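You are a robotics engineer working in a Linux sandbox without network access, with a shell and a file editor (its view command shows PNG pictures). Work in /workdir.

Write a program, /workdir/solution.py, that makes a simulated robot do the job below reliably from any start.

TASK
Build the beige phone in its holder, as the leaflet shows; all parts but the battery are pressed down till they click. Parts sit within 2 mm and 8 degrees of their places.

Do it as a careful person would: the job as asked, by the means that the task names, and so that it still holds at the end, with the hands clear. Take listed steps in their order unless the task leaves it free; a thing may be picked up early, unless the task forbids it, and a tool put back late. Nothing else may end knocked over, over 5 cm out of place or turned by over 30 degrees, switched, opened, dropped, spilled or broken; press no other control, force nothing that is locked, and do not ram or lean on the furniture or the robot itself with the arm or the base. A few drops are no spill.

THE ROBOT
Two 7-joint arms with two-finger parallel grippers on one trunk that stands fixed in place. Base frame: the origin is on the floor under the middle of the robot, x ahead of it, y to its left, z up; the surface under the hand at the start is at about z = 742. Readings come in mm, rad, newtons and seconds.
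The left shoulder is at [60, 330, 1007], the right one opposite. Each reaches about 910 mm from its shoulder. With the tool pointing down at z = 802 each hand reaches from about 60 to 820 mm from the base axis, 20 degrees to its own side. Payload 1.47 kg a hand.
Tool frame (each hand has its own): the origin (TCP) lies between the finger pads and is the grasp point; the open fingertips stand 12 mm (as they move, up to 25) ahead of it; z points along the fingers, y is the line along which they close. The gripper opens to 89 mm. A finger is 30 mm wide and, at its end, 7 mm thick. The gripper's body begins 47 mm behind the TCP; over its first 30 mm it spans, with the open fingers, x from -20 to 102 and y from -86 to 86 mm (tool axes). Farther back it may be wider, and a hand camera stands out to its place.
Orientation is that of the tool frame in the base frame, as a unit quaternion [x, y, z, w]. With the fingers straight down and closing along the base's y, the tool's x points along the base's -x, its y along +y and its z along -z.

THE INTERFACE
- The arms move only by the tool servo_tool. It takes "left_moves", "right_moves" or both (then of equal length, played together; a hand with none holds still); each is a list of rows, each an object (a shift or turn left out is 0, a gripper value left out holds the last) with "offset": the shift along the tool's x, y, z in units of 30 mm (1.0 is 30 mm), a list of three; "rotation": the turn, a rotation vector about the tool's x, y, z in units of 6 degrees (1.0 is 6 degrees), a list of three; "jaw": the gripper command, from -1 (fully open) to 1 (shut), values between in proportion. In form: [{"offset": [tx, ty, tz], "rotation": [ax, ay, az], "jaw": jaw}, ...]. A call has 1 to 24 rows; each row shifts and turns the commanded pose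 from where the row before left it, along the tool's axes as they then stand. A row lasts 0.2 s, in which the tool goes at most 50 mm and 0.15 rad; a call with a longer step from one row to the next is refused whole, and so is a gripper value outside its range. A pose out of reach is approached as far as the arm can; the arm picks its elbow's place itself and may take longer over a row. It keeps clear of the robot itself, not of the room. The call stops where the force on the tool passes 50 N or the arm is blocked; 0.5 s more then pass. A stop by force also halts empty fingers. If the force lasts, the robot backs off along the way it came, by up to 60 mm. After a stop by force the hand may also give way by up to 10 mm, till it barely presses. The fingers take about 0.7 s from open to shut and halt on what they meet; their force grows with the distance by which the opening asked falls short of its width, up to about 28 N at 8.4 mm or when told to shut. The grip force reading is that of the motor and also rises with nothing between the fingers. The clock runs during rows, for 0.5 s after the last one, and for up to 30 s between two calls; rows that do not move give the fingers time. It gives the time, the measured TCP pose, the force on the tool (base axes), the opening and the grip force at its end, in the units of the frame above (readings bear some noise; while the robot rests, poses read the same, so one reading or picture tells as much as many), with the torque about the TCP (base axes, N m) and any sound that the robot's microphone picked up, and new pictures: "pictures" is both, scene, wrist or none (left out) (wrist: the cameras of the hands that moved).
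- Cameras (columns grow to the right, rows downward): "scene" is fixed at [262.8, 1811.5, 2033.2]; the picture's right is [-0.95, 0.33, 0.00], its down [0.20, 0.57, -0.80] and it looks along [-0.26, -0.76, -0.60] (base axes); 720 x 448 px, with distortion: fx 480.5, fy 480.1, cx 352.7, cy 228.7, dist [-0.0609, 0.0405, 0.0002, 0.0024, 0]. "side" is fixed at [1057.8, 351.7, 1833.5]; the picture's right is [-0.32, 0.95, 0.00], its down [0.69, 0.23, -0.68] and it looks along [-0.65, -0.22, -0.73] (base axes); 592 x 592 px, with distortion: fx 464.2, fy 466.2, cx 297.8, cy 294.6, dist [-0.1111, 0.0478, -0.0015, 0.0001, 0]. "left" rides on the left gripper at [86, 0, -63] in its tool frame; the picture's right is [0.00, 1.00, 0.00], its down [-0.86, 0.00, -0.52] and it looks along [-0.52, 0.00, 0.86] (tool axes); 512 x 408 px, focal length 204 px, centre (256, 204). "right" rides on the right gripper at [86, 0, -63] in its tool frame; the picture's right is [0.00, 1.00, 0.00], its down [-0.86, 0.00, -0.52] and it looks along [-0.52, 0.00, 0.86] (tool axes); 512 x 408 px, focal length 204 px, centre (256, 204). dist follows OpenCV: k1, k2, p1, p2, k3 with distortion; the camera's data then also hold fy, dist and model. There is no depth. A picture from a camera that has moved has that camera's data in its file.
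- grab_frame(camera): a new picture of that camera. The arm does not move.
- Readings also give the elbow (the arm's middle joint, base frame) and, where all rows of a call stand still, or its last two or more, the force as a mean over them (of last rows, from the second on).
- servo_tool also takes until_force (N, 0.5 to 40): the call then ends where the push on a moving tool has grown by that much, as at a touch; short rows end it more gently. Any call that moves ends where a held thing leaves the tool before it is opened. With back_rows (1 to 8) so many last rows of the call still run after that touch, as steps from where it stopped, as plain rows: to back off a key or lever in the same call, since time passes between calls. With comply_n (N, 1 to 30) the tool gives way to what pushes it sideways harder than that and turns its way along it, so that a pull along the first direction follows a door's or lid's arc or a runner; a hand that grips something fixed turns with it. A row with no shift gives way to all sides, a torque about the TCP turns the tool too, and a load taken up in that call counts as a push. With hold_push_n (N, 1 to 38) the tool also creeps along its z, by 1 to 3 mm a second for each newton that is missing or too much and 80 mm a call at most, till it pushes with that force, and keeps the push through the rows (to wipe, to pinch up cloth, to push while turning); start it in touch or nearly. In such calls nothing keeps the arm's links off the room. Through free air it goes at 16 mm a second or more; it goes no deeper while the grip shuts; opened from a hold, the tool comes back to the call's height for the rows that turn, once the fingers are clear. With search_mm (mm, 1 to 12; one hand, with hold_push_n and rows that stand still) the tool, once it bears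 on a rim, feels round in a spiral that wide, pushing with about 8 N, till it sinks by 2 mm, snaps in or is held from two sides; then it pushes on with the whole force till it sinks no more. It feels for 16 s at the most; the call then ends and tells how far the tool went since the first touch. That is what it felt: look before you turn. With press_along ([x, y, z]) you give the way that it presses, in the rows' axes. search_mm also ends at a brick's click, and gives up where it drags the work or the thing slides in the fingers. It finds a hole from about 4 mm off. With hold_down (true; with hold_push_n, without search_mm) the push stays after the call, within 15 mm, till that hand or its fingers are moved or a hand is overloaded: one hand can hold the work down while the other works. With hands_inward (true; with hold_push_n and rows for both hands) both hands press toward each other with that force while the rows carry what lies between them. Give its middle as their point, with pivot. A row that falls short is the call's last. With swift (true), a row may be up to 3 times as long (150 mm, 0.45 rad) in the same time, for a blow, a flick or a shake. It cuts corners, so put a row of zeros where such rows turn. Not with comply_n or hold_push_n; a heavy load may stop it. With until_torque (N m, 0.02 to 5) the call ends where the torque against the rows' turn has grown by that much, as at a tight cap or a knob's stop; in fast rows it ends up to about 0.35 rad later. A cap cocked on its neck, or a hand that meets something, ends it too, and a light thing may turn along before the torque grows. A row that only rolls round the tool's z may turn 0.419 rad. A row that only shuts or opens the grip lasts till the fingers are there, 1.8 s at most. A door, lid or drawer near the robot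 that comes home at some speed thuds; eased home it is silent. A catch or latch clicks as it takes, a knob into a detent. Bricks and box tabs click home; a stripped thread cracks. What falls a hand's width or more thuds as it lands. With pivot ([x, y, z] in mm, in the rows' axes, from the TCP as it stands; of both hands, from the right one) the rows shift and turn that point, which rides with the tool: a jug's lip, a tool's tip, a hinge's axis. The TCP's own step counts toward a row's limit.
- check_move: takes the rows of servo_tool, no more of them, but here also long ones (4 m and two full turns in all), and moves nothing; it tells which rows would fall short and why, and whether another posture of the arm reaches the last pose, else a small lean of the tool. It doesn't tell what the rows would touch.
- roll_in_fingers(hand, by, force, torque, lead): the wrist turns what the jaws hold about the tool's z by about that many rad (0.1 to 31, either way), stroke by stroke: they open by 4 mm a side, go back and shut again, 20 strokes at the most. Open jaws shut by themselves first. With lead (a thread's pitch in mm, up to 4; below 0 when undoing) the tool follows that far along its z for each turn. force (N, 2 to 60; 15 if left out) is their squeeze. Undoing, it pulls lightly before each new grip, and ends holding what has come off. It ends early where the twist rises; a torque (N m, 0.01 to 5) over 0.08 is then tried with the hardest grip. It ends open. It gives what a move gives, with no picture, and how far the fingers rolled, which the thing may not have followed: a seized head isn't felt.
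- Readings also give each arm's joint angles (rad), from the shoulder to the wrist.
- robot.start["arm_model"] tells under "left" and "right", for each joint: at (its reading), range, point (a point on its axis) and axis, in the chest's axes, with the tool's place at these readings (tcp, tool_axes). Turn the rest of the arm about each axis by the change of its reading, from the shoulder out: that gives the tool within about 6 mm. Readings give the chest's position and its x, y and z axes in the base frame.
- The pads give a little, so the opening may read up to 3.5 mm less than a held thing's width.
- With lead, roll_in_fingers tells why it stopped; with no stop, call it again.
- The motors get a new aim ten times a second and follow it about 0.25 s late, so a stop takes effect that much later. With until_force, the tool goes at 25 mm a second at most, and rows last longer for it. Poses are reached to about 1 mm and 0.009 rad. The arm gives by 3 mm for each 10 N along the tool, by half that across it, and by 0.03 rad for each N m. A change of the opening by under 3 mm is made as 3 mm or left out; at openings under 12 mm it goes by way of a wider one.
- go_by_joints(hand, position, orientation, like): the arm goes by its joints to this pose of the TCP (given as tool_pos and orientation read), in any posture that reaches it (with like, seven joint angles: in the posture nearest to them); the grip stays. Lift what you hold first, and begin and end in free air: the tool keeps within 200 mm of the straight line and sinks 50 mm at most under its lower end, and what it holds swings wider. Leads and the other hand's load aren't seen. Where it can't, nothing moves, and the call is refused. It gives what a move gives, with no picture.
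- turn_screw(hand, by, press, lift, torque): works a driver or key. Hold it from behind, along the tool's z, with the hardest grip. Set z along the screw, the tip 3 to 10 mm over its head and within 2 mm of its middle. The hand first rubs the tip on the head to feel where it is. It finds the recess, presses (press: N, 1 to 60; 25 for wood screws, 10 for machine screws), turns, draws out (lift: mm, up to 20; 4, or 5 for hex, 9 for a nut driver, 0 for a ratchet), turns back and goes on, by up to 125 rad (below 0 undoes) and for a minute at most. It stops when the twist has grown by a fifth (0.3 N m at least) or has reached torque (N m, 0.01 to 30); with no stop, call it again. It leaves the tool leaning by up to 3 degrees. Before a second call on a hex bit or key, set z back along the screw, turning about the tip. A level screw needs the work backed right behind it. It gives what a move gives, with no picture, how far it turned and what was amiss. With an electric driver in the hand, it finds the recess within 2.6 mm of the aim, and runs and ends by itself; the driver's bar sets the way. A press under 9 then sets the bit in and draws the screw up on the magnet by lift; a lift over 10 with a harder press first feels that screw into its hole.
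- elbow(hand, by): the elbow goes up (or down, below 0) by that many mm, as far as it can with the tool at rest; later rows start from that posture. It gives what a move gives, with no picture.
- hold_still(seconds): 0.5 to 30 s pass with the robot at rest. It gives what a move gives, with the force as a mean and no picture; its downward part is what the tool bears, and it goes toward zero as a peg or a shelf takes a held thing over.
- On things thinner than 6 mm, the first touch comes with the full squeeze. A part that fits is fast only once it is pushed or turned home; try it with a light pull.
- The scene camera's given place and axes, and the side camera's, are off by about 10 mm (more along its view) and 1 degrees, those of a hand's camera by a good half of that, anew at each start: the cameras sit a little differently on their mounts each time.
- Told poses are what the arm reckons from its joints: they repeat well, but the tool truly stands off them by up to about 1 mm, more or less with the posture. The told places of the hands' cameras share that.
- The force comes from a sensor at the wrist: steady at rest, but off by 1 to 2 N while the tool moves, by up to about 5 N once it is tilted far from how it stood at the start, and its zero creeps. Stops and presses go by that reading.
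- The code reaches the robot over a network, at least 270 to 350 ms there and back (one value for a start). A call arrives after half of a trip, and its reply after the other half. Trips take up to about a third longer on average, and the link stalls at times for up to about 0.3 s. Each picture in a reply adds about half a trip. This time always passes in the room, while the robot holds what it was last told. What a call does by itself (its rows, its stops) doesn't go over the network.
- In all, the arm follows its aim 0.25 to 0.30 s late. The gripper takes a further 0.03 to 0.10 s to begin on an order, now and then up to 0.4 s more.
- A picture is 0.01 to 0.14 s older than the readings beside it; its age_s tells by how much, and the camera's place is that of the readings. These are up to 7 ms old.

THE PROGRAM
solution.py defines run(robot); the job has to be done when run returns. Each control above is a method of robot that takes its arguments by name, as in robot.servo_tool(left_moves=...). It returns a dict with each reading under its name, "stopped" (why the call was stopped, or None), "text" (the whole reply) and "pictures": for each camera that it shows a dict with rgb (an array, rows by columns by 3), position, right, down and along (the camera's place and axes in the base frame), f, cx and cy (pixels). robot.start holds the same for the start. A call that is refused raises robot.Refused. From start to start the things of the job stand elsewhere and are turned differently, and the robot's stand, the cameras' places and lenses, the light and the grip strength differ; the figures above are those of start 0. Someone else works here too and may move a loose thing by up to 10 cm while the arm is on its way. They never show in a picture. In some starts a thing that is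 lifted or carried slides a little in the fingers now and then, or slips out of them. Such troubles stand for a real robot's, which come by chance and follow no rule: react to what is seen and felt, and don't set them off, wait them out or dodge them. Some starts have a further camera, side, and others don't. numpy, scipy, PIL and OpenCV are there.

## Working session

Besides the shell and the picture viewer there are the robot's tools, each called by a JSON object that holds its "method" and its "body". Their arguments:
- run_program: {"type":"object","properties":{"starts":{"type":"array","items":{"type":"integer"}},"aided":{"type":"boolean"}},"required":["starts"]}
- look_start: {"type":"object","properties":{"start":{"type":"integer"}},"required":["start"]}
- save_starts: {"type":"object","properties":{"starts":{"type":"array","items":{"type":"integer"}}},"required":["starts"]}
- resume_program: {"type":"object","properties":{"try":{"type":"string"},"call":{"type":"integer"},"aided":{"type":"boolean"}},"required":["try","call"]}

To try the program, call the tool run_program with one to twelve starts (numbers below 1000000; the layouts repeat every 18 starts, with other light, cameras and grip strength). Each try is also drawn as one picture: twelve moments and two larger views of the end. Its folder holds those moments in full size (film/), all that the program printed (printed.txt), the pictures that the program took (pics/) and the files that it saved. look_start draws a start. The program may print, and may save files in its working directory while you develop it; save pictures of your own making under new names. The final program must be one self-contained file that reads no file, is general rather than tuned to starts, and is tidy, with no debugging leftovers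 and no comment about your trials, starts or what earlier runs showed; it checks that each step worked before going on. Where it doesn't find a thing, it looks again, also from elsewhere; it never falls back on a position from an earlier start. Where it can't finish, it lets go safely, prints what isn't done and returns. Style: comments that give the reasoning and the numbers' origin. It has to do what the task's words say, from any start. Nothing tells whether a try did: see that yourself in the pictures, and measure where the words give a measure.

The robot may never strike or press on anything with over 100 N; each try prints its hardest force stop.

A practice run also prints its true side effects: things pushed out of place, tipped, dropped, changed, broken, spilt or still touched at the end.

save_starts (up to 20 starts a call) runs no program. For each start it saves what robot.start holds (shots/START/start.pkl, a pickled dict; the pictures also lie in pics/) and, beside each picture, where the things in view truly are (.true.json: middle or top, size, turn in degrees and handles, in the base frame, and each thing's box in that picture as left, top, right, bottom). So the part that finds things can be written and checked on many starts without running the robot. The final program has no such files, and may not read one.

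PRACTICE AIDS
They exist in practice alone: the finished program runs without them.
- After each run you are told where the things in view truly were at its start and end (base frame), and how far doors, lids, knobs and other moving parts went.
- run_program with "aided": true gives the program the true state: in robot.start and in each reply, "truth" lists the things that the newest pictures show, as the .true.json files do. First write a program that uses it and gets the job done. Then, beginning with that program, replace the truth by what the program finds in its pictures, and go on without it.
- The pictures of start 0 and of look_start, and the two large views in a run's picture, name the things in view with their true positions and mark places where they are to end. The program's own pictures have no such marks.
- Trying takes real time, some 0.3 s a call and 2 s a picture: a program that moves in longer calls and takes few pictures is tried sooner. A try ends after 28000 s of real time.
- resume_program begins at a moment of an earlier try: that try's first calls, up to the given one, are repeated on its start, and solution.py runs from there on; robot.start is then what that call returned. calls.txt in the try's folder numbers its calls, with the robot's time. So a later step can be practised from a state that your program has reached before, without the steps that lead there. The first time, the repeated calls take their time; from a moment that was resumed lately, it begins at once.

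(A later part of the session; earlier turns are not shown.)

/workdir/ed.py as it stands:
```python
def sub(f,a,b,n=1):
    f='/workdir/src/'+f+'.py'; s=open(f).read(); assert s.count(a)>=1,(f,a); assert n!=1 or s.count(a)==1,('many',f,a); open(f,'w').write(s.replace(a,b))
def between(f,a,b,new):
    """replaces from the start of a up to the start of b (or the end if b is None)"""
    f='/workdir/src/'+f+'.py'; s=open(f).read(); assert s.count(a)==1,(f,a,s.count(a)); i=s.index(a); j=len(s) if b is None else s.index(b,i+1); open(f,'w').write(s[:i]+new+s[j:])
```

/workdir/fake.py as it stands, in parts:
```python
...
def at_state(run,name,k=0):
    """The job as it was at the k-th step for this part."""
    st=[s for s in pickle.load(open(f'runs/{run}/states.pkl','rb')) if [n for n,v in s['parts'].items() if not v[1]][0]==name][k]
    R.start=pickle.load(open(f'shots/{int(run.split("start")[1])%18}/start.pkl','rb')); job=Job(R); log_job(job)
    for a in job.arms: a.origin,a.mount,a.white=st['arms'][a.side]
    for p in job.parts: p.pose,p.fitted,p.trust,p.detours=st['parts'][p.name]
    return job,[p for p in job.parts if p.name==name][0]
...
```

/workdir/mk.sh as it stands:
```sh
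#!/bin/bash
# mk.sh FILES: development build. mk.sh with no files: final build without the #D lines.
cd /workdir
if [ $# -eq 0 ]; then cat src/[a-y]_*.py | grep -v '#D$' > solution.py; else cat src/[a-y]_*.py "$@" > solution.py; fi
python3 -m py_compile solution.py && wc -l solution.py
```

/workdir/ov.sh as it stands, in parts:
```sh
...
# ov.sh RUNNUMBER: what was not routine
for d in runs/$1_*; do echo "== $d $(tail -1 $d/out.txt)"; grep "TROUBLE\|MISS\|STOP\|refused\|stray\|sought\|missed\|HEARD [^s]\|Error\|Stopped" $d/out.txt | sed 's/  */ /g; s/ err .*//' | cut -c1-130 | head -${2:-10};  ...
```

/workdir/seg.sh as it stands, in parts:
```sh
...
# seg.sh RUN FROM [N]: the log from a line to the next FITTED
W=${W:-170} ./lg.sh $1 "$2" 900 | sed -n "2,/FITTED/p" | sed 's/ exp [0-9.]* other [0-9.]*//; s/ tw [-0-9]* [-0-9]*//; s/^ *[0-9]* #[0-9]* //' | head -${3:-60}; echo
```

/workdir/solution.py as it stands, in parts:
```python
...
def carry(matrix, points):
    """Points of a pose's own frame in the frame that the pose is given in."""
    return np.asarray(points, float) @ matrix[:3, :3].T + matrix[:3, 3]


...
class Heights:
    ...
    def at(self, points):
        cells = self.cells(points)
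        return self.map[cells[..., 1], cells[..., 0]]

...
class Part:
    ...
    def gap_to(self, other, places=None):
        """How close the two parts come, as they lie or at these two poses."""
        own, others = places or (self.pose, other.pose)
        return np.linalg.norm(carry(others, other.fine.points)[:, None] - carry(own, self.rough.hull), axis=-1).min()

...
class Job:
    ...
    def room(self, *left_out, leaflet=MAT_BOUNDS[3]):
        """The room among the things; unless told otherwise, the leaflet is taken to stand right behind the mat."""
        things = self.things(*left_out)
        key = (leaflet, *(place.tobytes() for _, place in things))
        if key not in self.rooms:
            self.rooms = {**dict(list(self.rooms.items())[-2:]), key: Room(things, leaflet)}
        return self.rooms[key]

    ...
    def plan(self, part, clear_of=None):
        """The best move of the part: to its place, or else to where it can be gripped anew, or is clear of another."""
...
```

{"method": "run_program", "body": {"starts": [23,0,4,13,56], "aided": true}}

```text
start 23: the program ran to its end; ended at 272 s after 113 calls; force stops 0; side effects: none; picture: runs/025_start23/film.png
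truly, at the start (base frame, mm): new battery middle [803.0, 62.0, 752.0], turned -135.0 degrees; new main board middle [518.0, -119.0, 744.0], turned -110.0 degrees; port board middle [640.0, -81.0, 751.0], turned -135.0 degrees; earpiece middle [560.0, 8.0, 746.0], turned -150.0 degrees; main camera middle [719.0, -83.0, 746.0], turned -48.0 degrees; headphone socket middle [498.0, 60.0, 752.0], turned -135.0 degrees; vibration motor middle [373.0, 9.0, 744.0], turned -123.0 degrees; speaker box middle [528.0, 181.0, 745.0], turned -130.0 degrees; flex cable middle [700.0, 146.0, 747.0], turned 53.0 degrees; upper cover middle [721.0, 357.0, 745.0], turned -27.0 degrees; lower cover middle [705.0, 264.0, 743.0], turned 9.0 degrees; back shell middle [829.0, 182.0, 751.0], turned -143.0 degrees; camera window middle [643.0, 234.0, 751.0], turned -142.0 degrees
truly, at the end (base frame, mm): new battery middle [803.0, 62.0, 752.0], turned -135.0 degrees; new main board middle [518.0, -119.0, 744.0], turned -110.0 degrees; port board middle [622.0, 97.0, 769.0], turned -135.0 degrees; earpiece middle [560.0, 8.0, 746.0], turned -150.0 degrees; front camera middle [632.0, -110.0, 745.0], turned -142.0 degrees; main camera middle [745.0, -36.0, 746.0], turned -79.0 degrees; headphone socket middle [498.0, 60.0, 752.0], turned -135.0 degrees; vibration motor middle [373.0, 9.0, 744.0], turned -123.0 degrees; speaker box middle [528.0, 181.0, 745.0], turned -130.0 degrees; flex cable middle [700.0, 146.0, 747.0], turned 53.0 degrees; upper cover middle [721.0, 357.0, 745.0], turned -27.0 degrees; lower cover middle [705.0, 264.0, 743.0], turned 9.0 degrees; back shell middle [829.0, 182.0, 751.0], turned -143.0 degrees; camera window middle [643.0, 234.0, 751.0], turned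 -142.0 degrees; leaflet middle [901.0, -105.0, 873.0], turned -137.0 degrees; case sleeve middle [958.0, 244.0, 785.0], turned -135.0 degrees
left: ['port board', 'main board', 'front camera', 'earpiece', 'wide camera', 'main camera', 'speaker box', 'headphone socket', 'vibration motor', 'battery', 'flex cable', 'lower cover', 'upper cover', 'back shell', 'camera window'] 272

start 0: the program ran to its end; ended at 256 s after 118 calls; force stops 0; side effects: none; picture: runs/025_start0/film.png
truly, at the start (base frame, mm): new battery middle [667.0, -7.0, 752.0], turned -135.0 degrees; new main board middle [420.0, -141.0, 744.0], turned -147.0 degrees; port board middle [379.0, -113.0, 744.0], turned -146.0 degrees; earpiece middle [425.0, 46.0, 745.0], turned -134.0 degrees; front camera middle [428.0, 4.0, 745.0], turned 138.0 degrees; main camera middle [497.0, -86.0, 746.0], turned 157.0 degrees; wide camera middle [374.0, 46.0, 745.0], turned 168.0 degrees; headphone socket middle [357.0, -11.0, 752.0], turned -135.0 degrees; speaker box middle [390.0, 128.0, 745.0], turned -124.0 degrees; flex cable middle [530.0, 88.0, 745.0], turned -138.0 degrees; upper cover middle [545.0, 276.0, 745.0], turned -28.0 degrees; lower cover middle [298.0, -83.0, 747.0], turned -74.0 degrees; back shell middle [674.0, 104.0, 751.0], turned 45.0 degrees; camera window middle [432.0, 107.0, 749.0], turned -135.0 degrees; charger board middle [689.0, 315.0, 757.0], turned -135.0 degrees; contact frame middle [753.0, 251.0, 748.0], turned -135.0 degrees
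truly, at the end (base frame, mm): new battery middle [667.0, -7.0, 752.0], turned -135.0 degrees; new main board middle [420.0, -141.0, 744.0], turned -147.0 degrees; port board middle [481.0, 26.0, 769.0], turned -135.0 degrees; earpiece middle [425.0, 46.0, 745.0], turned -134.0 degrees; front camera middle [428.0, 4.0, 745.0], turned 138.0 degrees; main camera middle [497.0, -86.0, 746.0], turned 157.0 degrees; wide camera middle [374.0, 46.0, 745.0], turned 168.0 degrees; headphone socket middle [357.0, -11.0, 752.0], turned -135.0 degrees; vibration motor middle [491.0, -253.0, 744.0], turned 154.0 degrees; speaker box middle [390.0, 128.0, 745.0], turned -124.0 degrees; flex cable middle [530.0, 88.0, 745.0], turned -138.0 degrees; upper cover middle [545.0, 276.0, 745.0], turned -28.0 degrees; lower cover middle [298.0, -83.0, 747.0], turned -74.0 degrees; back shell middle [674.0, 104.0, 751.0], turned 45.0 degrees; camera window middle [432.0, 107.0, 749.0], turned -135.0 degrees; charger board middle [689.0, 315.0, 757.0], turned -135.0 degrees
left: ['port board', 'main board', 'front camera', 'earpiece', 'wide camera', 'main camera', 'speaker box', 'headphone socket', 'vibration motor', 'battery', 'flex cable', 'lower cover', 'upper cover', 'back shell', 'camera window'] 256

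start 4: the program ran to its end; ended at 267 s after 118 calls; force stops 0; side effects: none; picture: runs/025_start4/film.png
truly, at the start (base frame, mm): new battery middle [666.0, -1.0, 752.0], turned -140.0 degrees; new main board middle [378.0, -180.0, 748.0], turned -101.0 degrees; port board middle [532.0, -183.0, 744.0], turned -146.0 degrees; earpiece middle [452.0, -52.0, 745.0], turned -160.0 degrees; front camera middle [456.0, 121.0, 745.0], turned 89.0 degrees; main camera middle [592.0, 36.0, 746.0], turned -173.0 degrees; wide camera middle [534.0, 151.0, 745.0], turned 33.0 degrees; headphone socket middle [357.0, -11.0, 752.0], turned -135.0 degrees; vibration motor middle [306.0, -38.0, 744.0], turned -141.0 degrees; speaker box middle [375.0, 28.0, 745.0], turned -109.0 degrees; flex cable middle [527.0, 221.0, 744.0], turned 57.0 degrees; upper cover middle [363.0, 108.0, 744.0], turned 127.0 degrees; lower cover middle [351.0, -115.0, 747.0], turned -152.0 degrees; back shell middle [678.0, 152.0, 751.0], turned -118.0 degrees; camera window middle [438.0, 113.0, 751.0], turned -135.0 degrees; leaflet middle [744.0, -263.0, 873.0], turned -130.0 degrees
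truly, at the end (base frame, mm): new battery middle [666.0, -1.0, 752.0], turned -140.0 degrees; new main board middle [378.0, -180.0, 748.0], turned -101.0 degrees; port board middle [480.0, 26.0, 769.0], turned -137.0 degrees; earpiece middle [452.0, -52.0, 745.0], turned -160.0 degrees; front camera middle [456.0, 121.0, 745.0], turned 89.0 degrees; main camera middle [592.0, 36.0, 746.0], turned -173.0 degrees; headphone socket middle [357.0, -11.0, 752.0], turned -135.0 degrees; vibration motor middle [306.0, -38.0, 744.0], turned -141.0 degrees; speaker box middle [375.0, 28.0, 745.0], turned -109.0 degrees; flex cable middle [527.0, 221.0, 744.0], turned 57.0 degrees; upper cover middle [363.0, 108.0, 744.0], turned 127.0 degrees; lower cover middle [351.0, -115.0, 747.0], turned -152.0 degrees; back shell middle [678.0, 152.0, 751.0], turned -118.0 degrees; camera window middle [438.0, 113.0, 751.0], turned -135.0 degrees; leaflet middle [744.0, -263.0, 873.0], turned -130.0 degrees; case sleeve middle [817.0, 173.0, 785.0], turned -135.0 degrees
left: ['port board', 'main board', 'front camera', 'earpiece', 'wide camera', 'main camera', 'speaker box', 'headphone socket', 'vibration motor', 'battery', 'flex cable', 'lower cover', 'upper cover', 'back shell', 'camera window'] 266

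start 13: the program ran to its end; ended at 263 s after 117 calls; force stops 0; side effects: none; picture: runs/025_start13/film.png
truly, at the start (base frame, mm): new battery middle [661.0, -3.0, 752.0], turned -135.0 degrees; new main board middle [461.0, -269.0, 744.0], turned -124.0 degrees; port board middle [572.0, -158.0, 744.0], turned -151.0 degrees; earpiece middle [443.0, -48.0, 745.0], turned -169.0 degrees; front camera middle [372.0, 19.0, 745.0], turned 67.0 degrees; main camera middle [402.0, -15.0, 746.0], turned -119.0 degrees; wide camera middle [531.0, -124.0, 745.0], turned 2.0 degrees; headphone socket middle [357.0, -11.0, 752.0], turned -135.0 degrees; vibration motor middle [477.0, -83.0, 744.0], turned 37.0 degrees; speaker box middle [383.0, 120.0, 745.0], turned -107.0 degrees; flex cable middle [564.0, 58.0, 745.0], turned -138.0 degrees; upper cover middle [593.0, 257.0, 746.0], turned -68.0 degrees; lower cover middle [648.0, -109.0, 742.0], turned 24.0 degrees; back shell middle [736.0, 108.0, 751.0], turned -123.0 degrees; camera window middle [439.0, 110.0, 751.0], turned -121.0 degrees; leaflet middle [754.0, -228.0, 873.0], turned -136.0 degrees
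truly, at the end (base frame, mm): new battery middle [661.0, -3.0, 752.0], turned -135.0 degrees; new main board middle [461.0, -269.0, 744.0], turned -124.0 degrees; port board middle [480.0, 26.0, 769.0], turned -134.0 degrees; earpiece middle [443.0, -48.0, 745.0], turned -169.0 degrees; front camera middle [372.0, 19.0, 745.0], turned 67.0 degrees; main camera middle [402.0, -15.0, 746.0], turned -119.0 degrees; wide camera middle [531.0, -124.0, 745.0], turned 2.0 degrees; headphone socket middle [357.0, -11.0, 752.0], turned -135.0 degrees; vibration motor middle [477.0, -83.0, 744.0], turned 37.0 degrees; speaker box middle [383.0, 120.0, 745.0], turned -107.0 degrees; flex cable middle [564.0, 58.0, 745.0], turned -138.0 degrees; upper cover middle [593.0, 257.0, 746.0], turned -68.0 degrees; lower cover middle [648.0, -109.0, 742.0], turned 24.0 degrees; back shell middle [736.0, 108.0, 751.0], turned -123.0 degrees; camera window middle [439.0, 110.0, 751.0], turned -121.0 degrees; leaflet middle [754.0, -228.0, 873.0], turned -136.0 degrees
left: ['port board', 'main board', 'front camera', 'earpiece', 'wide camera', 'main camera', 'speaker box', 'headphone socket', 'vibration motor', 'battery', 'flex cable', 'lower cover', 'upper cover', 'back shell', 'camera window'] 262

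start 56: the program ran to its end; ended at 274 s after 120 calls; force stops 0; side effects: none; picture: runs/025_start56/film.png
truly, at the start (base frame, mm): new battery middle [772.0, -35.0, 752.0], turned -136.0 degrees; new main board middle [460.0, -151.0, 751.0], turned -156.0 degrees; port board middle [645.0, -195.0, 744.0], turned -143.0 degrees; earpiece middle [576.0, -186.0, 745.0], turned -163.0 degrees; main camera middle [372.0, -78.0, 746.0], turned 55.0 degrees; wide camera middle [448.0, -214.0, 745.0], turned -15.0 degrees; headphone socket middle [463.0, -46.0, 752.0], turned -135.0 degrees; speaker box middle [486.0, 74.0, 745.0], turned -135.0 degrees; flex cable middle [663.0, 36.0, 745.0], turned -138.0 degrees; upper cover middle [675.0, 255.0, 745.0], turned -71.0 degrees; lower cover middle [854.0, 54.0, 743.0], turned 58.0 degrees; back shell middle [772.0, 105.0, 751.0], turned -47.0 degrees; camera window middle [561.0, 83.0, 748.0], turned -169.0 degrees
truly, at the end (base frame, mm): new battery middle [772.0, -35.0, 752.0], turned -136.0 degrees; new main board middle [460.0, -151.0, 751.0], turned -156.0 degrees; port board middle [587.0, -9.0, 769.0], turned -135.0 degrees; earpiece middle [576.0, -186.0, 745.0], turned -163.0 degrees; front camera middle [486.0, 14.0, 745.0], turned 70.0 degrees; main camera middle [372.0, -78.0, 746.0], turned 55.0 degrees; wide camera middle [448.0, -214.0, 745.0], turned -15.0 degrees; headphone socket middle [463.0, -46.0, 752.0], turned -135.0 degrees; vibration motor middle [607.0, -266.0, 744.0], turned 76.0 degrees; flex cable middle [663.0, 36.0, 745.0], turned -138.0 degrees; upper cover middle [675.0, 255.0, 745.0], turned -71.0 degrees; lower cover middle [854.0, 54.0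, 743.0], turned 58.0 degrees; back shell middle [772.0, 105.0, 751.0], turned -47.0 degrees; camera window middle [561.0, 83.0, 748.0], turned -169.0 degrees; leaflet middle [869.0, -208.0, 873.0], turned -135.0 degrees; contact frame middle [859.0, 216.0, 748.0], turned -135.0 degrees
left: ['port board', 'main board', 'front camera', 'earpiece', 'wide camera', 'main camera', 'speaker box', 'headphone socket', 'vibration motor', 'battery', 'flex cable', 'lower cover', 'upper cover', 'back shell', 'camera window'] 274
```

```bash
cd /workdir && tail -5 runs/025_start0/out.txt | cut -c1-200; cat fake.py
```

```text
  File "solution.py", line 1918, in press_home
    log('  press', part.name, arm.side, 'cost', cost, tool_angles(tool), carry(inverse(tool), spot), *(['NUDGE', -offset] * offset.any()))  #D
                                                                                                       ~~~~~~~~~~~~~~~~~~~^~~~~~~~~~~~~~
TypeError: can't multiply sequence by non-int of type 'numpy.bool'
   256 #118 END cpu 39.18
"""Offline check of the planner: parts at the poses found in run 009, no pictures."""
import pickle,sys,time,glob
exec(compile(open('/workdir/solution.py').read(),'solution.py','exec'))
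cv2.setNumThreads(1)
class R:
    class Refused(Exception): pass
def bare(s):
    R.start=pickle.load(open(f'shots/{s}/start.pkl','rb')); job=Job(R); log_job(job)
    ph=pickle.load(open('v/phones.pkl','rb'))[s]
    for a in job.arms: a.origin=shifted(ph,-25*UP)
    return job
def setup(s):
    job=bare(s)
    cl={**{n:(P,) for n,P in pickle.load(open(f'v/known{s}.pkl','rb')).items()},**pickle.load(open(f'v/close{s}.pkl','rb'))}
    for p in job.parts: p.pose=cl[p.name][0]
    if s==4: p=job.parts[2]; p.pose=pose(turn('z',-46),(-48.5,-147.2,0))
    if s==7: job.parts[2].pose=pose(turn('z',12),(38.9,39.5,8))
    return job
def drop(job,p,P):
    """crude rest pose: lowest centre over small tilts"""
    H=Heights(job.things(p),BARE_BENCH); c=carry(P,p.middle); pts=p.fine.hull
    def seat(Rs):
        Q=poses_of(Rs,c-Rs@p.middle); return shifted(Q,-H.gaps(Q,pts)[:,None]*UP)
    best=seat(np.array([P[:3,:3],p.laid_flat(P)[:3,:3]])); best=best[(best[:,:3,:3]@p.middle+best[:,:3,3])[:,2].argmin()]
    for st in np.geomspace(.12,.01,14):
        Q=np.r_[best[None],seat(Rotation.from_rotvec(RANDOM.normal(size=(24,3))*st*(1,1,0)).as_matrix()@best[:3,:3])]
        h=(Q[:,:3,:3]@p.middle+Q[:,:3,3])[:,2]; h[0]-=.01; best=Q[h.argmin()]
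    return best
def play(job,quiet=False):
    out=[]
    def do(p,m):
        if not quiet: log_move(p,m)
        if not m.to_place:
            G=m.goal
            if m.width is None and not p.small and tilt_of(G)>60: G=pose(turn('z',bearing(G[:3,1])-90),G[:3,3])
            p.pose=drop(job,p,p.laid_flat(G) if m.width else G); p.detours+=1
        hist.append(('P' if m.to_place else 'M' if m.width else 'S')+f'{m.cost:.0f}'+('' if p is part else f'({p.name})'))
    job.look_closely=lambda p:True; job.carry_out=do
    for part in job.parts:
        p=part; t0=time.time(); hist=[]; P0=p.pose
        for k in range(9):
            m=job.plan(p)
            if m.cost>12+3*p.detours and job.make_room(p): continue
            if m.arm is None: hist.append('NONE'); break
            do(p,m)
            if m.to_place: break
        else: hist.append('LOOP')
        if len(hist)>1 or not m.to_place or m.cost>5: out.append(f"{p.name} {P0[:3,3].round()} y{bearing(P0[:3,0]):.0f} t{tilt_of(P0):.0f}: {' '.join(hist)} [{time.time()-t0:.0f}s]")
        p.pose,p.fitted=p.seat,True
    return out
def at_state(run,name,k=0):
    """The job as it was at the k-th step for this part."""
    st=[s for s in pickle.load(open(f'runs/{run}/states.pkl','rb')) if [n for n,v in s['parts'].items() if not v[1]][0]==name][k]
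    R.start=pickle.load(open(f'shots/{int(run.split("start")[1])%18}/start.pkl','rb')); job=Job(R); log_job(job)
    for a in job.arms: a.origin,a.mount,a.white=st['arms'][a.side]
    for p in job.parts: p.pose,p.fitted,p.trust,p.detours=st['parts'][p.name]
    return job,[p for p in job.parts if p.name==name][0]
if __name__=='__main__':
  log0=log; log=lambda *a:None
  for s in map(int,sys.argv[1:]):
    print('---',s,*play(setup(s),True),sep='\n  ',flush=True)
```

```bash
cd /workdir && python3 - <<'EOF'
from ed import *
sub('h_job',"*(['NUDGE', -offset] * offset.any())","f'NUDGE {-offset}' if offset.any() else ''")
EOF
./mk.sh dev.py exp_pop.py; python3 -m pyflakes solution.py 2>/dev/null | head; python3 - <<'EOF'
import os; os.chdir('/workdir')
exec(open('fake.py').read().split("if __name__")[0])
job,p=at_state('024_start23','earpiece',2)
for o in job.parts[:3]: print(o.name, p.gap_to(o,(p.seat,o.seat)), job.room(o,p).tight.at(carry(o.seat,o.press)), carry(o.seat,o.press))
job,p=at_state('024_start23','lower cover',1)
for o in job.parts[:11]:
    if o.press: s=carry(o.seat,o.press); print(o.name, round(p.gap_to(o,(p.seat,o.seat)),1), job.room(o,p).tight.at(s), job.room(o).easy.at(s), s[2])
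job,p=at_state('024_start23','upper cover',1)
for o in job.parts[:12]:
    if o.press: s=carry(o.seat,o.press); print(o.name, round(p.gap_to(o,(p.seat,o.seat)),1), job.room(o,p).tight.at(s), job.room(o).easy.at(s), s[2])
print(job.plan(p,clear_of=job.parts[1])[:4])
EOF
```

```text
2116 solution.py
port board 119.50327483380778 25.0 [  1.5 -66.   27.5]
main board 4.381039851211753 25.0 [ 9.  47.  27.5]
front camera 8.047604484541386 25.0 [-5.5 69.5 29. ]
port board 1.7 25.0 33.62004 27.5
main board 81.3 25.0 25.0 27.5
front camera 117.3 25.0 25.0 29.0
earpiece 115.9 25.0 25.0 28.5
wide camera 89.7 25.0 25.0 29.5
main camera 108.7 25.0 25.0 30.5
speaker box 0.6 25.0 33.670044 28.5
headphone socket 0.7 25.0 33.62004 28.5
vibration motor 1.0 25.0 25.0 28.0
flex cable 1.0 29.5 29.5 31.0
port board 84.2 30.0 30.0 27.5
main board 1.6 25.0 36.25963 27.5
front camera 1.8 25.0 36.30963 29.0
earpiece 1.9 25.0 36.30963 28.5
wide camera 4.9 25.0 25.0 29.5
main camera 2.1 25.0 25.0 30.5
speaker box 82.8 30.0 30.0 28.5
headphone socket 87.8 30.0 30.0 28.5
vibration motor 86.3 25.0 25.0 28.0
flex cable 1.5 29.5 29.5 31.0
lower cover 80.2 25.0 29.0 30.0
     0 #0 direct inf detour 3.76
(np.float64(3.7575283954870917), <__main__.Arm object at 0x7f5ff48cf100>, 48, np.float64(56.0))
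```

{"method": "run_program", "body": {"starts": [23,0,4,13], "aided": true}}

```text
start 23: the program ran to its end; ended at 1964 s after 998 calls; force stops 0; side effects: none; picture: runs/026_start23/film.png
truly, at the start (base frame, mm): new battery middle [803.0, 62.0, 752.0], turned -135.0 degrees; new main board middle [518.0, -119.0, 744.0], turned -110.0 degrees; port board middle [640.0, -81.0, 751.0], turned -135.0 degrees; earpiece middle [560.0, 8.0, 746.0], turned -150.0 degrees; main camera middle [719.0, -83.0, 746.0], turned -48.0 degrees; headphone socket middle [498.0, 60.0, 752.0], turned -135.0 degrees; vibration motor middle [373.0, 9.0, 744.0], turned -123.0 degrees; speaker box middle [528.0, 181.0, 745.0], turned -130.0 degrees; flex cable middle [700.0, 146.0, 747.0], turned 53.0 degrees; upper cover middle [721.0, 357.0, 745.0], turned -27.0 degrees; lower cover middle [705.0, 264.0, 743.0], turned 9.0 degrees; back shell middle [829.0, 182.0, 751.0], turned -143.0 degrees; camera window middle [643.0, 234.0, 751.0], turned -142.0 degrees
truly, at the end (base frame, mm): new battery middle [660.0, 61.0, 768.0], turned -135.0 degrees; new main board middle [694.0, 14.0, 768.0], turned -135.0 degrees; flex cable middle [657.0, 58.0, 770.0], turned 46.0 degrees; upper cover middle [699.0, 10.0, 770.0], turned -135.0 degrees; lower cover middle [624.0, 98.0, 770.0], turned -135.0 degrees; back shell middle [668.0, 53.0, 775.0], turned -135.0 degrees; camera window middle [723.0, 30.0, 776.0], turned -135.0 degrees
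left: [] 1964

start 0: the program ran to its end; ended at 1537 s after 783 calls; force stops 0; side effects: none; picture: runs/026_start0/film.png
truly, at the start (base frame, mm): new battery middle [667.0, -7.0, 752.0], turned -135.0 degrees; new main board middle [420.0, -141.0, 744.0], turned -147.0 degrees; port board middle [379.0, -113.0, 744.0], turned -146.0 degrees; earpiece middle [425.0, 46.0, 745.0], turned -134.0 degrees; front camera middle [428.0, 4.0, 745.0], turned 138.0 degrees; main camera middle [497.0, -86.0, 746.0], turned 157.0 degrees; wide camera middle [374.0, 46.0, 745.0], turned 168.0 degrees; headphone socket middle [357.0, -11.0, 752.0], turned -135.0 degrees; speaker box middle [390.0, 128.0, 745.0], turned -124.0 degrees; flex cable middle [530.0, 88.0, 745.0], turned -138.0 degrees; upper cover middle [545.0, 276.0, 745.0], turned -28.0 degrees; lower cover middle [298.0, -83.0, 747.0], turned -74.0 degrees; back shell middle [674.0, 104.0, 751.0], turned 45.0 degrees; camera window middle [432.0, 107.0, 749.0], turned -135.0 degrees; charger board middle [689.0, 315.0, 757.0], turned -135.0 degrees; contact frame middle [753.0, 251.0, 748.0], turned -135.0 degrees
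truly, at the end (base frame, mm): new battery middle [519.0, -10.0, 768.0], turned -135.0 degrees; new main board middle [552.0, -57.0, 768.0], turned -135.0 degrees; port board middle [480.0, 26.0, 768.0], turned -135.0 degrees; main camera middle [589.0, -47.0, 769.0], turned -135.0 degrees; speaker box middle [466.0, 9.0, 768.0], turned -135.0 degrees; flex cable middle [530.0, 88.0, 745.0], turned -138.0 degrees; upper cover middle [545.0, 276.0, 745.0], turned -28.0 degrees; lower cover middle [298.0, -83.0, 747.0], turned -74.0 degrees; back shell middle [674.0, 104.0, 751.0], turned 45.0 degrees; camera window middle [432.0, 107.0, 749.0], turned -135.0 degrees; charger board middle [689.0, 315.0, 757.0], turned -135.0 degrees
left: ['battery', 'flex cable', 'lower cover', 'upper cover', 'back shell', 'camera window'] 1537

start 4: the program ran to its end; ended at 1617 s after 839 calls; force stops 0; side effects: none; picture: runs/026_start4/film.png
truly, at the start (base frame, mm): new battery middle [666.0, -1.0, 752.0], turned -140.0 degrees; new main board middle [378.0, -180.0, 748.0], turned -101.0 degrees; port board middle [532.0, -183.0, 744.0], turned -146.0 degrees; earpiece middle [452.0, -52.0, 745.0], turned -160.0 degrees; front camera middle [456.0, 121.0, 745.0], turned 89.0 degrees; main camera middle [592.0, 36.0, 746.0], turned -173.0 degrees; wide camera middle [534.0, 151.0, 745.0], turned 33.0 degrees; headphone socket middle [357.0, -11.0, 752.0], turned -135.0 degrees; vibration motor middle [306.0, -38.0, 744.0], turned -141.0 degrees; speaker box middle [375.0, 28.0, 745.0], turned -109.0 degrees; flex cable middle [527.0, 221.0, 744.0], turned 57.0 degrees; upper cover middle [363.0, 108.0, 744.0], turned 127.0 degrees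; lower cover middle [351.0, -115.0, 747.0], turned -152.0 degrees; back shell middle [678.0, 152.0, 751.0], turned -118.0 degrees; camera window middle [438.0, 113.0, 751.0], turned -135.0 degrees; leaflet middle [744.0, -263.0, 873.0], turned -130.0 degrees
truly, at the end (base frame, mm): new battery middle [519.0, -9.0, 768.0], turned -135.0 degrees; flex cable middle [516.0, -12.0, 770.0], turned 45.0 degrees; upper cover middle [557.0, -61.0, 770.0], turned -135.0 degrees; lower cover middle [482.0, 27.0, 770.0], turned -135.0 degrees; back shell middle [527.0, -18.0, 775.0], turned -135.0 degrees; camera window middle [581.0, -40.0, 776.0], turned -134.0 degrees; charger board middle [689.0, 315.0, 757.0], turned -135.0 degrees
left: [] 1617

start 13: the program ran to its end; ended at 1745 s after 923 calls; force stops 0; side effects: none; picture: runs/026_start13/film.png
truly, at the start (base frame, mm): new battery middle [661.0, -3.0, 752.0], turned -135.0 degrees; new main board middle [461.0, -269.0, 744.0], turned -124.0 degrees; port board middle [572.0, -158.0, 744.0], turned -151.0 degrees; earpiece middle [443.0, -48.0, 745.0], turned -169.0 degrees; front camera middle [372.0, 19.0, 745.0], turned 67.0 degrees; main camera middle [402.0, -15.0, 746.0], turned -119.0 degrees; wide camera middle [531.0, -124.0, 745.0], turned 2.0 degrees; headphone socket middle [357.0, -11.0, 752.0], turned -135.0 degrees; vibration motor middle [477.0, -83.0, 744.0], turned 37.0 degrees; speaker box middle [383.0, 120.0, 745.0], turned -107.0 degrees; flex cable middle [564.0, 58.0, 745.0], turned -138.0 degrees; upper cover middle [593.0, 257.0, 746.0], turned -68.0 degrees; lower cover middle [648.0, -109.0, 742.0], turned 24.0 degrees; back shell middle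 [736.0, 108.0, 751.0], turned -123.0 degrees; camera window middle [439.0, 110.0, 751.0], turned -121.0 degrees; leaflet middle [754.0, -228.0, 873.0], turned -136.0 degrees
truly, at the end (base frame, mm): new battery middle [519.0, -10.0, 768.0], turned -135.0 degrees; flex cable middle [516.0, -12.0, 770.0], turned -136.0 degrees; upper cover middle [557.0, -61.0, 770.0], turned -136.0 degrees; lower cover middle [482.0, 27.0, 770.0], turned -135.0 degrees; back shell middle [527.0, -18.0, 775.0], turned -135.0 degrees; camera window middle [581.0, -40.0, 776.0], turned -135.0 degrees; charger board middle [689.0, 315.0, 757.0], turned -135.0 degrees
left: [] 1745
```

```bash
cd /workdir; for s in 23 4 13; do echo "=== $s"; grep "PROVOKE\|DRAG\|pop\|MEND\|TROUBLE\|NUDGE\|STOP" runs/026_start$s/out.txt | sed 's/  */ /g; s/^ *[0-9]* #//' | cut -c1-130 | awk '/DRAG/{last=$0; next} {if(last) print last; last=""; print}'; done; echo; tail -42 runs/026_start0/out.txt | grep -v "elbow\|unwind\|park\|STATE" | sed 's/  */ /g' | cut -c1-170
```

```text
=== 23
344 HEARD pop
347 PROVOKE main board 0.65
374 DRAG 7 [ 3.9 -4.4 14. ] [ 0.7 4.8 12.1] [ 0. -0.6 0.1]
376 MEND main board
519 PROVOKE wide camera 1.21
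546 DRAG 7 [-2.1 -0.2 13.7] [ 7.2 -5.1 16.4] [-0.9 0.5 -0.1]
670 PROVOKE headphone socket 0.86
697 DRAG 7 [-0.5 3.4 12.7] [ 3.4 -12.1 19.9] [-0.5 1.9 -0.2]
807 PROVOKE speaker box 2.16
819 DRAG 2 [3.3 0.8 4. ] [ 5.4 -10.4 8.8] [-0. 0.4 0. ]
820 HEARD pop
863 PROVOKE main camera 5.03
=== 4
235 PROVOKE main board 0.18
262 DRAG 7 [ 7.9 -5. 20.1] [ 5.8 5.3 17.7] [ 0.1 -0.2 0.1]
347 PROVOKE wide camera 0.45
374 DRAG 7 [-4.5 0.4 12.2] [11.2 -1.7 19.4] [-2.9 0.2 -0.9]
500 PROVOKE headphone socket 0.55
527 DRAG 7 [ 4.5 1.9 17.5] [ 5.1 -6.8 17.9] [ 0. 0.6 -0.1]
638 PROVOKE speaker box 2.16
665 DRAG 7 [ 3.5 3.3 13.1] [ 3.9 -15. 21.8] [-0.1 1.2 -0.3]
708 PROVOKE main camera 0.73
=== 13
237 PROVOKE main board 0.18
264 DRAG 7 [ 7.7 -3.7 18.6] [ 4.2 6.6 15.7] [-0.1 -0.4 0.2]
348 PROVOKE wide camera 0.42
375 DRAG 7 [-2.6 0.2 12.7] [ 9.2 -1.1 18. ] [-3.5 0.4 -0.6]
495 PROVOKE headphone socket 0.63
522 DRAG 7 [ 2.3 1.3 15.9] [ 2.9 -7. 16.3] [-0.4 0.6 -0.2]
636 PROVOKE speaker box 3.4
648 DRAG 2 [5.7 1.2 4.1] [ 7.6 -4.3 5.1] [-0.1 0.1 0. ]
649 HEARD pop
650 MEND speaker box
778 PROVOKE main camera 0.32

 1261 #656 survey lower cover [ 207. -115.2 0.9] 61 t6 score 7.3 err [-1.9 0.4 -0.1] yaw 0 true tilt 6 
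 1261 #656 survey flex cable [-77.4 -71.4 -0.3] -3 t0 score 5.1 err [-1.3 0.3 0.6] yaw 0 true tilt 0 
 1261 #656 survey battery [ -0.8 -10.9 24.7] 0 t0 score 0.8 err [-1.9 -0.6 2.6] yaw 0 true tilt 0 
 1261 #656 survey camera window [ -22.5 -155.1 5.9] 180 t42 score 2.9 err [-1.2 -0.6 0.9] yaw -0 true tilt 43 
 1261 #656 sought battery [ -1. -11. 24.7] -180 t0 score 0.8 err [-2. -0.7 2.6] yaw -180 true tilt 0 
 1291 #663 close battery [ -1.1 -12.2 24.7] 0 t0 score 0.0 err [-0.2 -1.1 1.2] yaw 0 true tilt 0 exp 0.1 other 0.0 mark [0.02, 0.79]
 1291 #663 TROUBLE the battery is not to be found
 1378 #715 survey back shell [-190.3 17.9 -0.3] -180 t0 score 5.9 err [-1.2 -1. 0.9] yaw 0 true tilt 0 
 1378 #715 missed battery [ -0.6 -11. 24.7] -180 t0 score 0.6 err [-1.7 -0.7 2.6] yaw -180 true tilt 0 
 1378 #715 survey upper cover [-220.6 -194.8 -1.2] 107 t2 score 5.2 err [-0.8 -1. -0.3] yaw 0 true tilt 3 
 1378 #715 survey lower cover [ 206.9 -115.1 1. ] 61 t5 score 7.3 err [-1.9 0.4 -0. ] yaw 0 true tilt 6 
 1378 #715 survey flex cable [-77.4 -71.7 -0.3] 177 t0 score 5.1 err [-1.3 0. 0.6] yaw 0 true tilt 0 
 1378 #715 survey camera window [ -22.3 -155.1 6.1] 0 t42 score 2.8 err [-1. -0.5 1. ] yaw 0 true tilt 43 
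 1378 #715 sought battery [ -0.7 -11.1 24.8] -180 t0 score 0.7 err [-1.8 -0.7 2.7] yaw -180 true tilt 0 
 1411 #722 close battery [-1.1 -9.8 24.7] 0 t0 score 0.1 err [-0.2 1.2 1.2] yaw 0 true tilt 0 exp 0.0 other 0.1 mark [0.5, 0.02]
 1411 #722 TROUBLE the battery is not to be found
 1502 #775 survey back shell [-190.5 18.5 -0.1] -180 t0 score 5.9 err [-1.3 -0.4 1. ] yaw 0 true tilt 0 
 1502 #775 survey upper cover [-220.8 -194.8 -0.9] 107 t3 score 5.2 err [-0.9 -1. -0. ] yaw 1 true tilt 3 
 1502 #775 survey lower cover [ 206.9 -115.3 1.1] 61 t6 score 7.4 err [-1.9 0.3 -0. ] yaw 0 true tilt 6 
 1502 #775 survey flex cable [-77.4 -71.5 -0. ] -3 t0 score 5.1 err [-1.3 0.3 0.9] yaw 0 true tilt 0 
 1502 #775 survey battery [ -0.7 -11.2 24.7] 0 t0 score 0.8 err [-1.8 -0.9 2.6] yaw 0 true tilt 0 
 1502 #775 survey camera window [ -22.4 -154.9 6.1] 0 t42 score 3.0 err [-1.2 -0.3 1. ] yaw -0 true tilt 43 
 1502 #775 sought battery [ -0.7 -11.2 24.7] 0 t0 score 0.8 err [-1.7 -0.9 2.6] yaw 0 true tilt 0 
 1532 #782 close battery [ -1. -10. 24.7] 0 t0 score 0.0 err [-0.1 1.1 1.2] yaw 0 true tilt 0 exp 0.0 other -0.0 mark [0.54, 0.01]
 1532 #782 TROUBLE the battery is not to be found
Stopped because the battery is not to be found. Not fitted: battery, flex cable, lower cover, upper cover, back shell, camera window
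 1537 #783 END cpu 152.19
```

```bash
cd /workdir && grep -n "" runs/026_start23/out.txt | sed -n '/MOVE earpiece right/,/FITTED earpiece/p' | grep -v "elbow\|unwind\|park\|STATE\|DRAG\|#[0-9]*       \[" | sed 's/  */ /g; s/^[0-9]*://' | cut -c1-170 | head -40; echo;  sed -n '/MOVE lower cover/,/FITTED lower/p' runs/026_start23/out.txt | grep -v "elbow\|unwind\|park\|STATE\|#[0-9]*       \[" | sed 's/  */ /g' | cut -c1-170; echo; sed -n '/MOVE battery/,/survey/p' runs/026_start0/out.txt | grep -v "elbow\|unwind\|park\|STATE\|#[0-9]*       \[" | sed 's/  */ /g' | cut -c1-170 | head -20; grep -h "close battery \[ *-\?[01]\." runs/02[1246]_*/out.txt | sed 's/.*score/score/; s/err.*tilt//' | tr '\n' ';' | sed 's/  */ /g'
```

```text
 685 #321 MOVE earpiece right cost 1.73 w 8 pick [130. 6. -0.] put [180. 6. -0.] tw -48 19 tip [-4.5 0. 2.5] goal [14.5 69.5 26.8] 0
 706 #329 grip earpiece miss [0.3 0.3 0.2] width 8.0 / 8
 718 #335 stray [ 0.8 1.7 -0. ]
 722 #338 stray [-1. -1. -0.]
 729 #343 touch off [ 0.1 -0.2 0.7] [-2.8 0.4 -0.6]
 730 #344 HEARD pop
 730 #344 backed off [1.1 0.4 1.8]
 731 #345 down earpiece err [ 1.4 0.3 -1.2] yaw -0 true tilt 0
 736 #347 PROVOKE main board 0.65
 786 #376 MEND main board
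 797 #382 close main board [ 9.2 46.2 24.9] -10 t0 score 2.4 err [ 0.6 0.9 -0.4] yaw -0 true tilt 0 exp 2.4 other 2.4 mark 
 808 #386 close main board [ 8.9 46.1 25.1] -10 t0 score 2.5 err [ 0.3 0.8 -0.2] yaw -0 true tilt 0 exp 2.5 other 2.5 mark 
 808 #386 MOVE main board left cost 0.67 w 44 pick [80. 3. -0.] put [90. 3. -0.] tw -30 -19 tip [-0. -1.7 0.6] goal [ 9. 46. 25.2] 0
 830 #394 grip main board miss [ 0.2 0.3 -0.1] width 44.0 / 44
 838 #399 touch off [-0.1 -0.5 0. ] [-0.1 0. -0.2]
 839 #400 down main board err [-0.8 -0.1 0.8] yaw 0 true tilt 0
 851 #406 close main board [ 9.1 46.1 25.3] 0 t0 score 2.3 err [-0.8 0.4 1. ] yaw -0 true tilt 0 exp 2.3 other 2.3 mark 
 851 #406 press main board left cost 0.52 [15. 0. -0.] [ 0. -0. 24.5] 
 875 #419 HEARD snap
 880 #422 FITTED main board err [-0.8 0.3 0.3] yaw -0 true tilt 0
 891 #427 close earpiece [14.3 69.4 24.7] 2 t0 score 3.3 err [-0.4 0.4 0.9] yaw 0 true tilt 0 exp 3.3 other 3.3 mark 
 891 #427 press earpiece right cost 1.48 [165. 0. -0.] [12. 0. 24.5] 
 928 #444 HEARD snap
 932 #447 FITTED earpiece err [ 0.2 1.6 -0.3] yaw -2 true tilt 0

 1567 #791 MOVE lower cover left cost 0.75 w 52 pick [-126. -2. 0.] put [90. 9. -0.] tw 104 -24 tip [0. 0.2 4. ] goal [ 0. -62.4 25.5] 0
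 1578 #797 grip lower cover miss [0.2 0.1 0. ] width 52.0 / 52
 1592 #803 touch off [-0.1 -0.3 0.6] [-0. -0.1 -0.8]
 1593 #804 backed off [-0.1 -0.1 1. ]
 1594 #805 down lower cover err [-0.5 0.4 -0.2] yaw -0 true tilt 1
 1597 #807 PROVOKE speaker box 2.16
 1607 #813 DRAG 0 [2.3 0.8 1.1] [ 3.5 -2.1 1.5] [-0.4 1.5 -1. ]
 1612 #816 DRAG 1 [3.2 0.5 1.8] [ 4.4 -5.8 4.2] [-0.1 1. 0.1]
 1618 #819 DRAG 2 [3.3 0.8 4. ] [ 5.4 -10.4 8.8] [-0. 0.4 0. ]
 1619 #820 HEARD pop
 1621 #821 HEARD snap
 1632 #826 close lower cover [ 0.8 -62.5 24.7] 0 t0 score 2.9 err [ 0.5 0.7 -0.5] yaw -0 true tilt 0 exp 2.9 other 2.9 mark 
 1632 #826 press lower cover left cost 0.02 [180. 0. -0.] [ 0. 0. 24.5] 
 1656 #839 HEARD snap
 1660 #842 FITTED lower cover err [-0.3 0.8 -0.2] yaw -0 true tilt 0

 1083 #564 MOVE battery right cost 0.05 w 58 pick [-90. 0. -0.] put [-90. 0. -0.] tw 107 100 tip [-0. 0. 1.5] goal [ -0.5 -11. 23.5] 0
 1100 #571 grip battery miss [-0.1 0.7 -0.9] width 58.0 / 58
 1109 #576 touch off [-0.2 -0.4 -0.1] [-0. 0. 0.6]
 1110 #577 down battery err [ 0.1 -0. 0. ] yaw 0 true tilt 0
 1123 #584 close battery [ -1. -10. 24.7] 0 t0 score -0.1 err [-0.1 1. 1.2] yaw 0 true tilt 0 exp -0.1 other -0.0 mark [0.64, 0.02]
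 1155 #600 sought battery [-0. -9.8 24.7] 0 t0 score 0.6 err [-1.1 0.5 2.6] yaw -0 true tilt 0 
 1173 #606 close battery [ 2.6 -16.6 44.1] 9 t36 score 0.1 err [ 5.2 -5.1 20.1] yaw 9 true tilt 0 exp 0.1 other 0.1 mark [0.76, 0.18]
 1261 #656 survey back shell [-190.3 18.4 -0.3] -180 t0 score 5.9 err [-1.2 -0.5 0.9] yaw 0 true tilt 0 
score 0.4 0 exp 0.4 other 0.3 mark [0.46, 0.04];score 0.8 0 exp 0.8 other 0.8 mark [0.33, 0.02];score 0.7 0 exp 0.7 other 0.7 mark [0.31, 0.03];score 1.3 0 exp 1.3 other 1.3 mark [0.43, 0.05];score 1.3 0 exp 1.3 other 1.3 mark [0.24, 0.03];score 0.7 0 exp 0.7 other 0.7 mark [0.28, 0.06];score 0.3 0 exp 0.3 other 0.3 mark [0.53, 0.06];score 0.5 0 exp 0.5 other 0.5 mark [0.26, 0.04];score 0.6 0 exp 0.6 other 0.6 mark [0.34, 0.04];score 1.1 0 exp 1.1 other 1.1 mark [0.3, 0.04];score 0.4 0 exp 0.4 other 0.4 mark [0.37, 0.03];score 0.8 0 exp 0.8 other 0.8 mark [0.24, 0.04];score 0.6 0 exp 0.6 other 0.6 mark [0.06, 0.35];score 0.8 0 exp 0.8 other 0.8 mark [0.31, 0.03];score 0.5 0 exp 0.5 other 0.5 mark [0.29, 0.02];score 0.4 0 exp 0.4 other 0.4 mark [0.21, 0.04];score 0.5 0 exp 0.5 other 0.5 mark [0.4, 0.02];score 1.0 0 exp 1.0 other 1.0 mark [0.45, 0.03];score 0.4 0 exp 0.4 other 0.4 mark [0.43, 0.11];score 0.7 0 exp 0.7 other 0.7 mark [0.42, 0.04];score -0.1 0 exp -0.1 other -0.0 mark [0.64, 0.02];score 0.0 0 exp 0.1 other 0.0 mark [0.02, 0.79];score 0.1 0 exp 0.0 other 0.1 mark [0.5, 0.02];score 0.0 0 exp 0.0 other -0.0 mark [0.54, 0.01];score 0.6 0 exp 0.6 other 0.7 mark [0.08, 0.31];score 0.9 0 exp 0.9 other 0.9 mark [0.34, 0.04];score 0.6 0 exp 0.6 other 0.6 mark [0.28, 0.03];
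```

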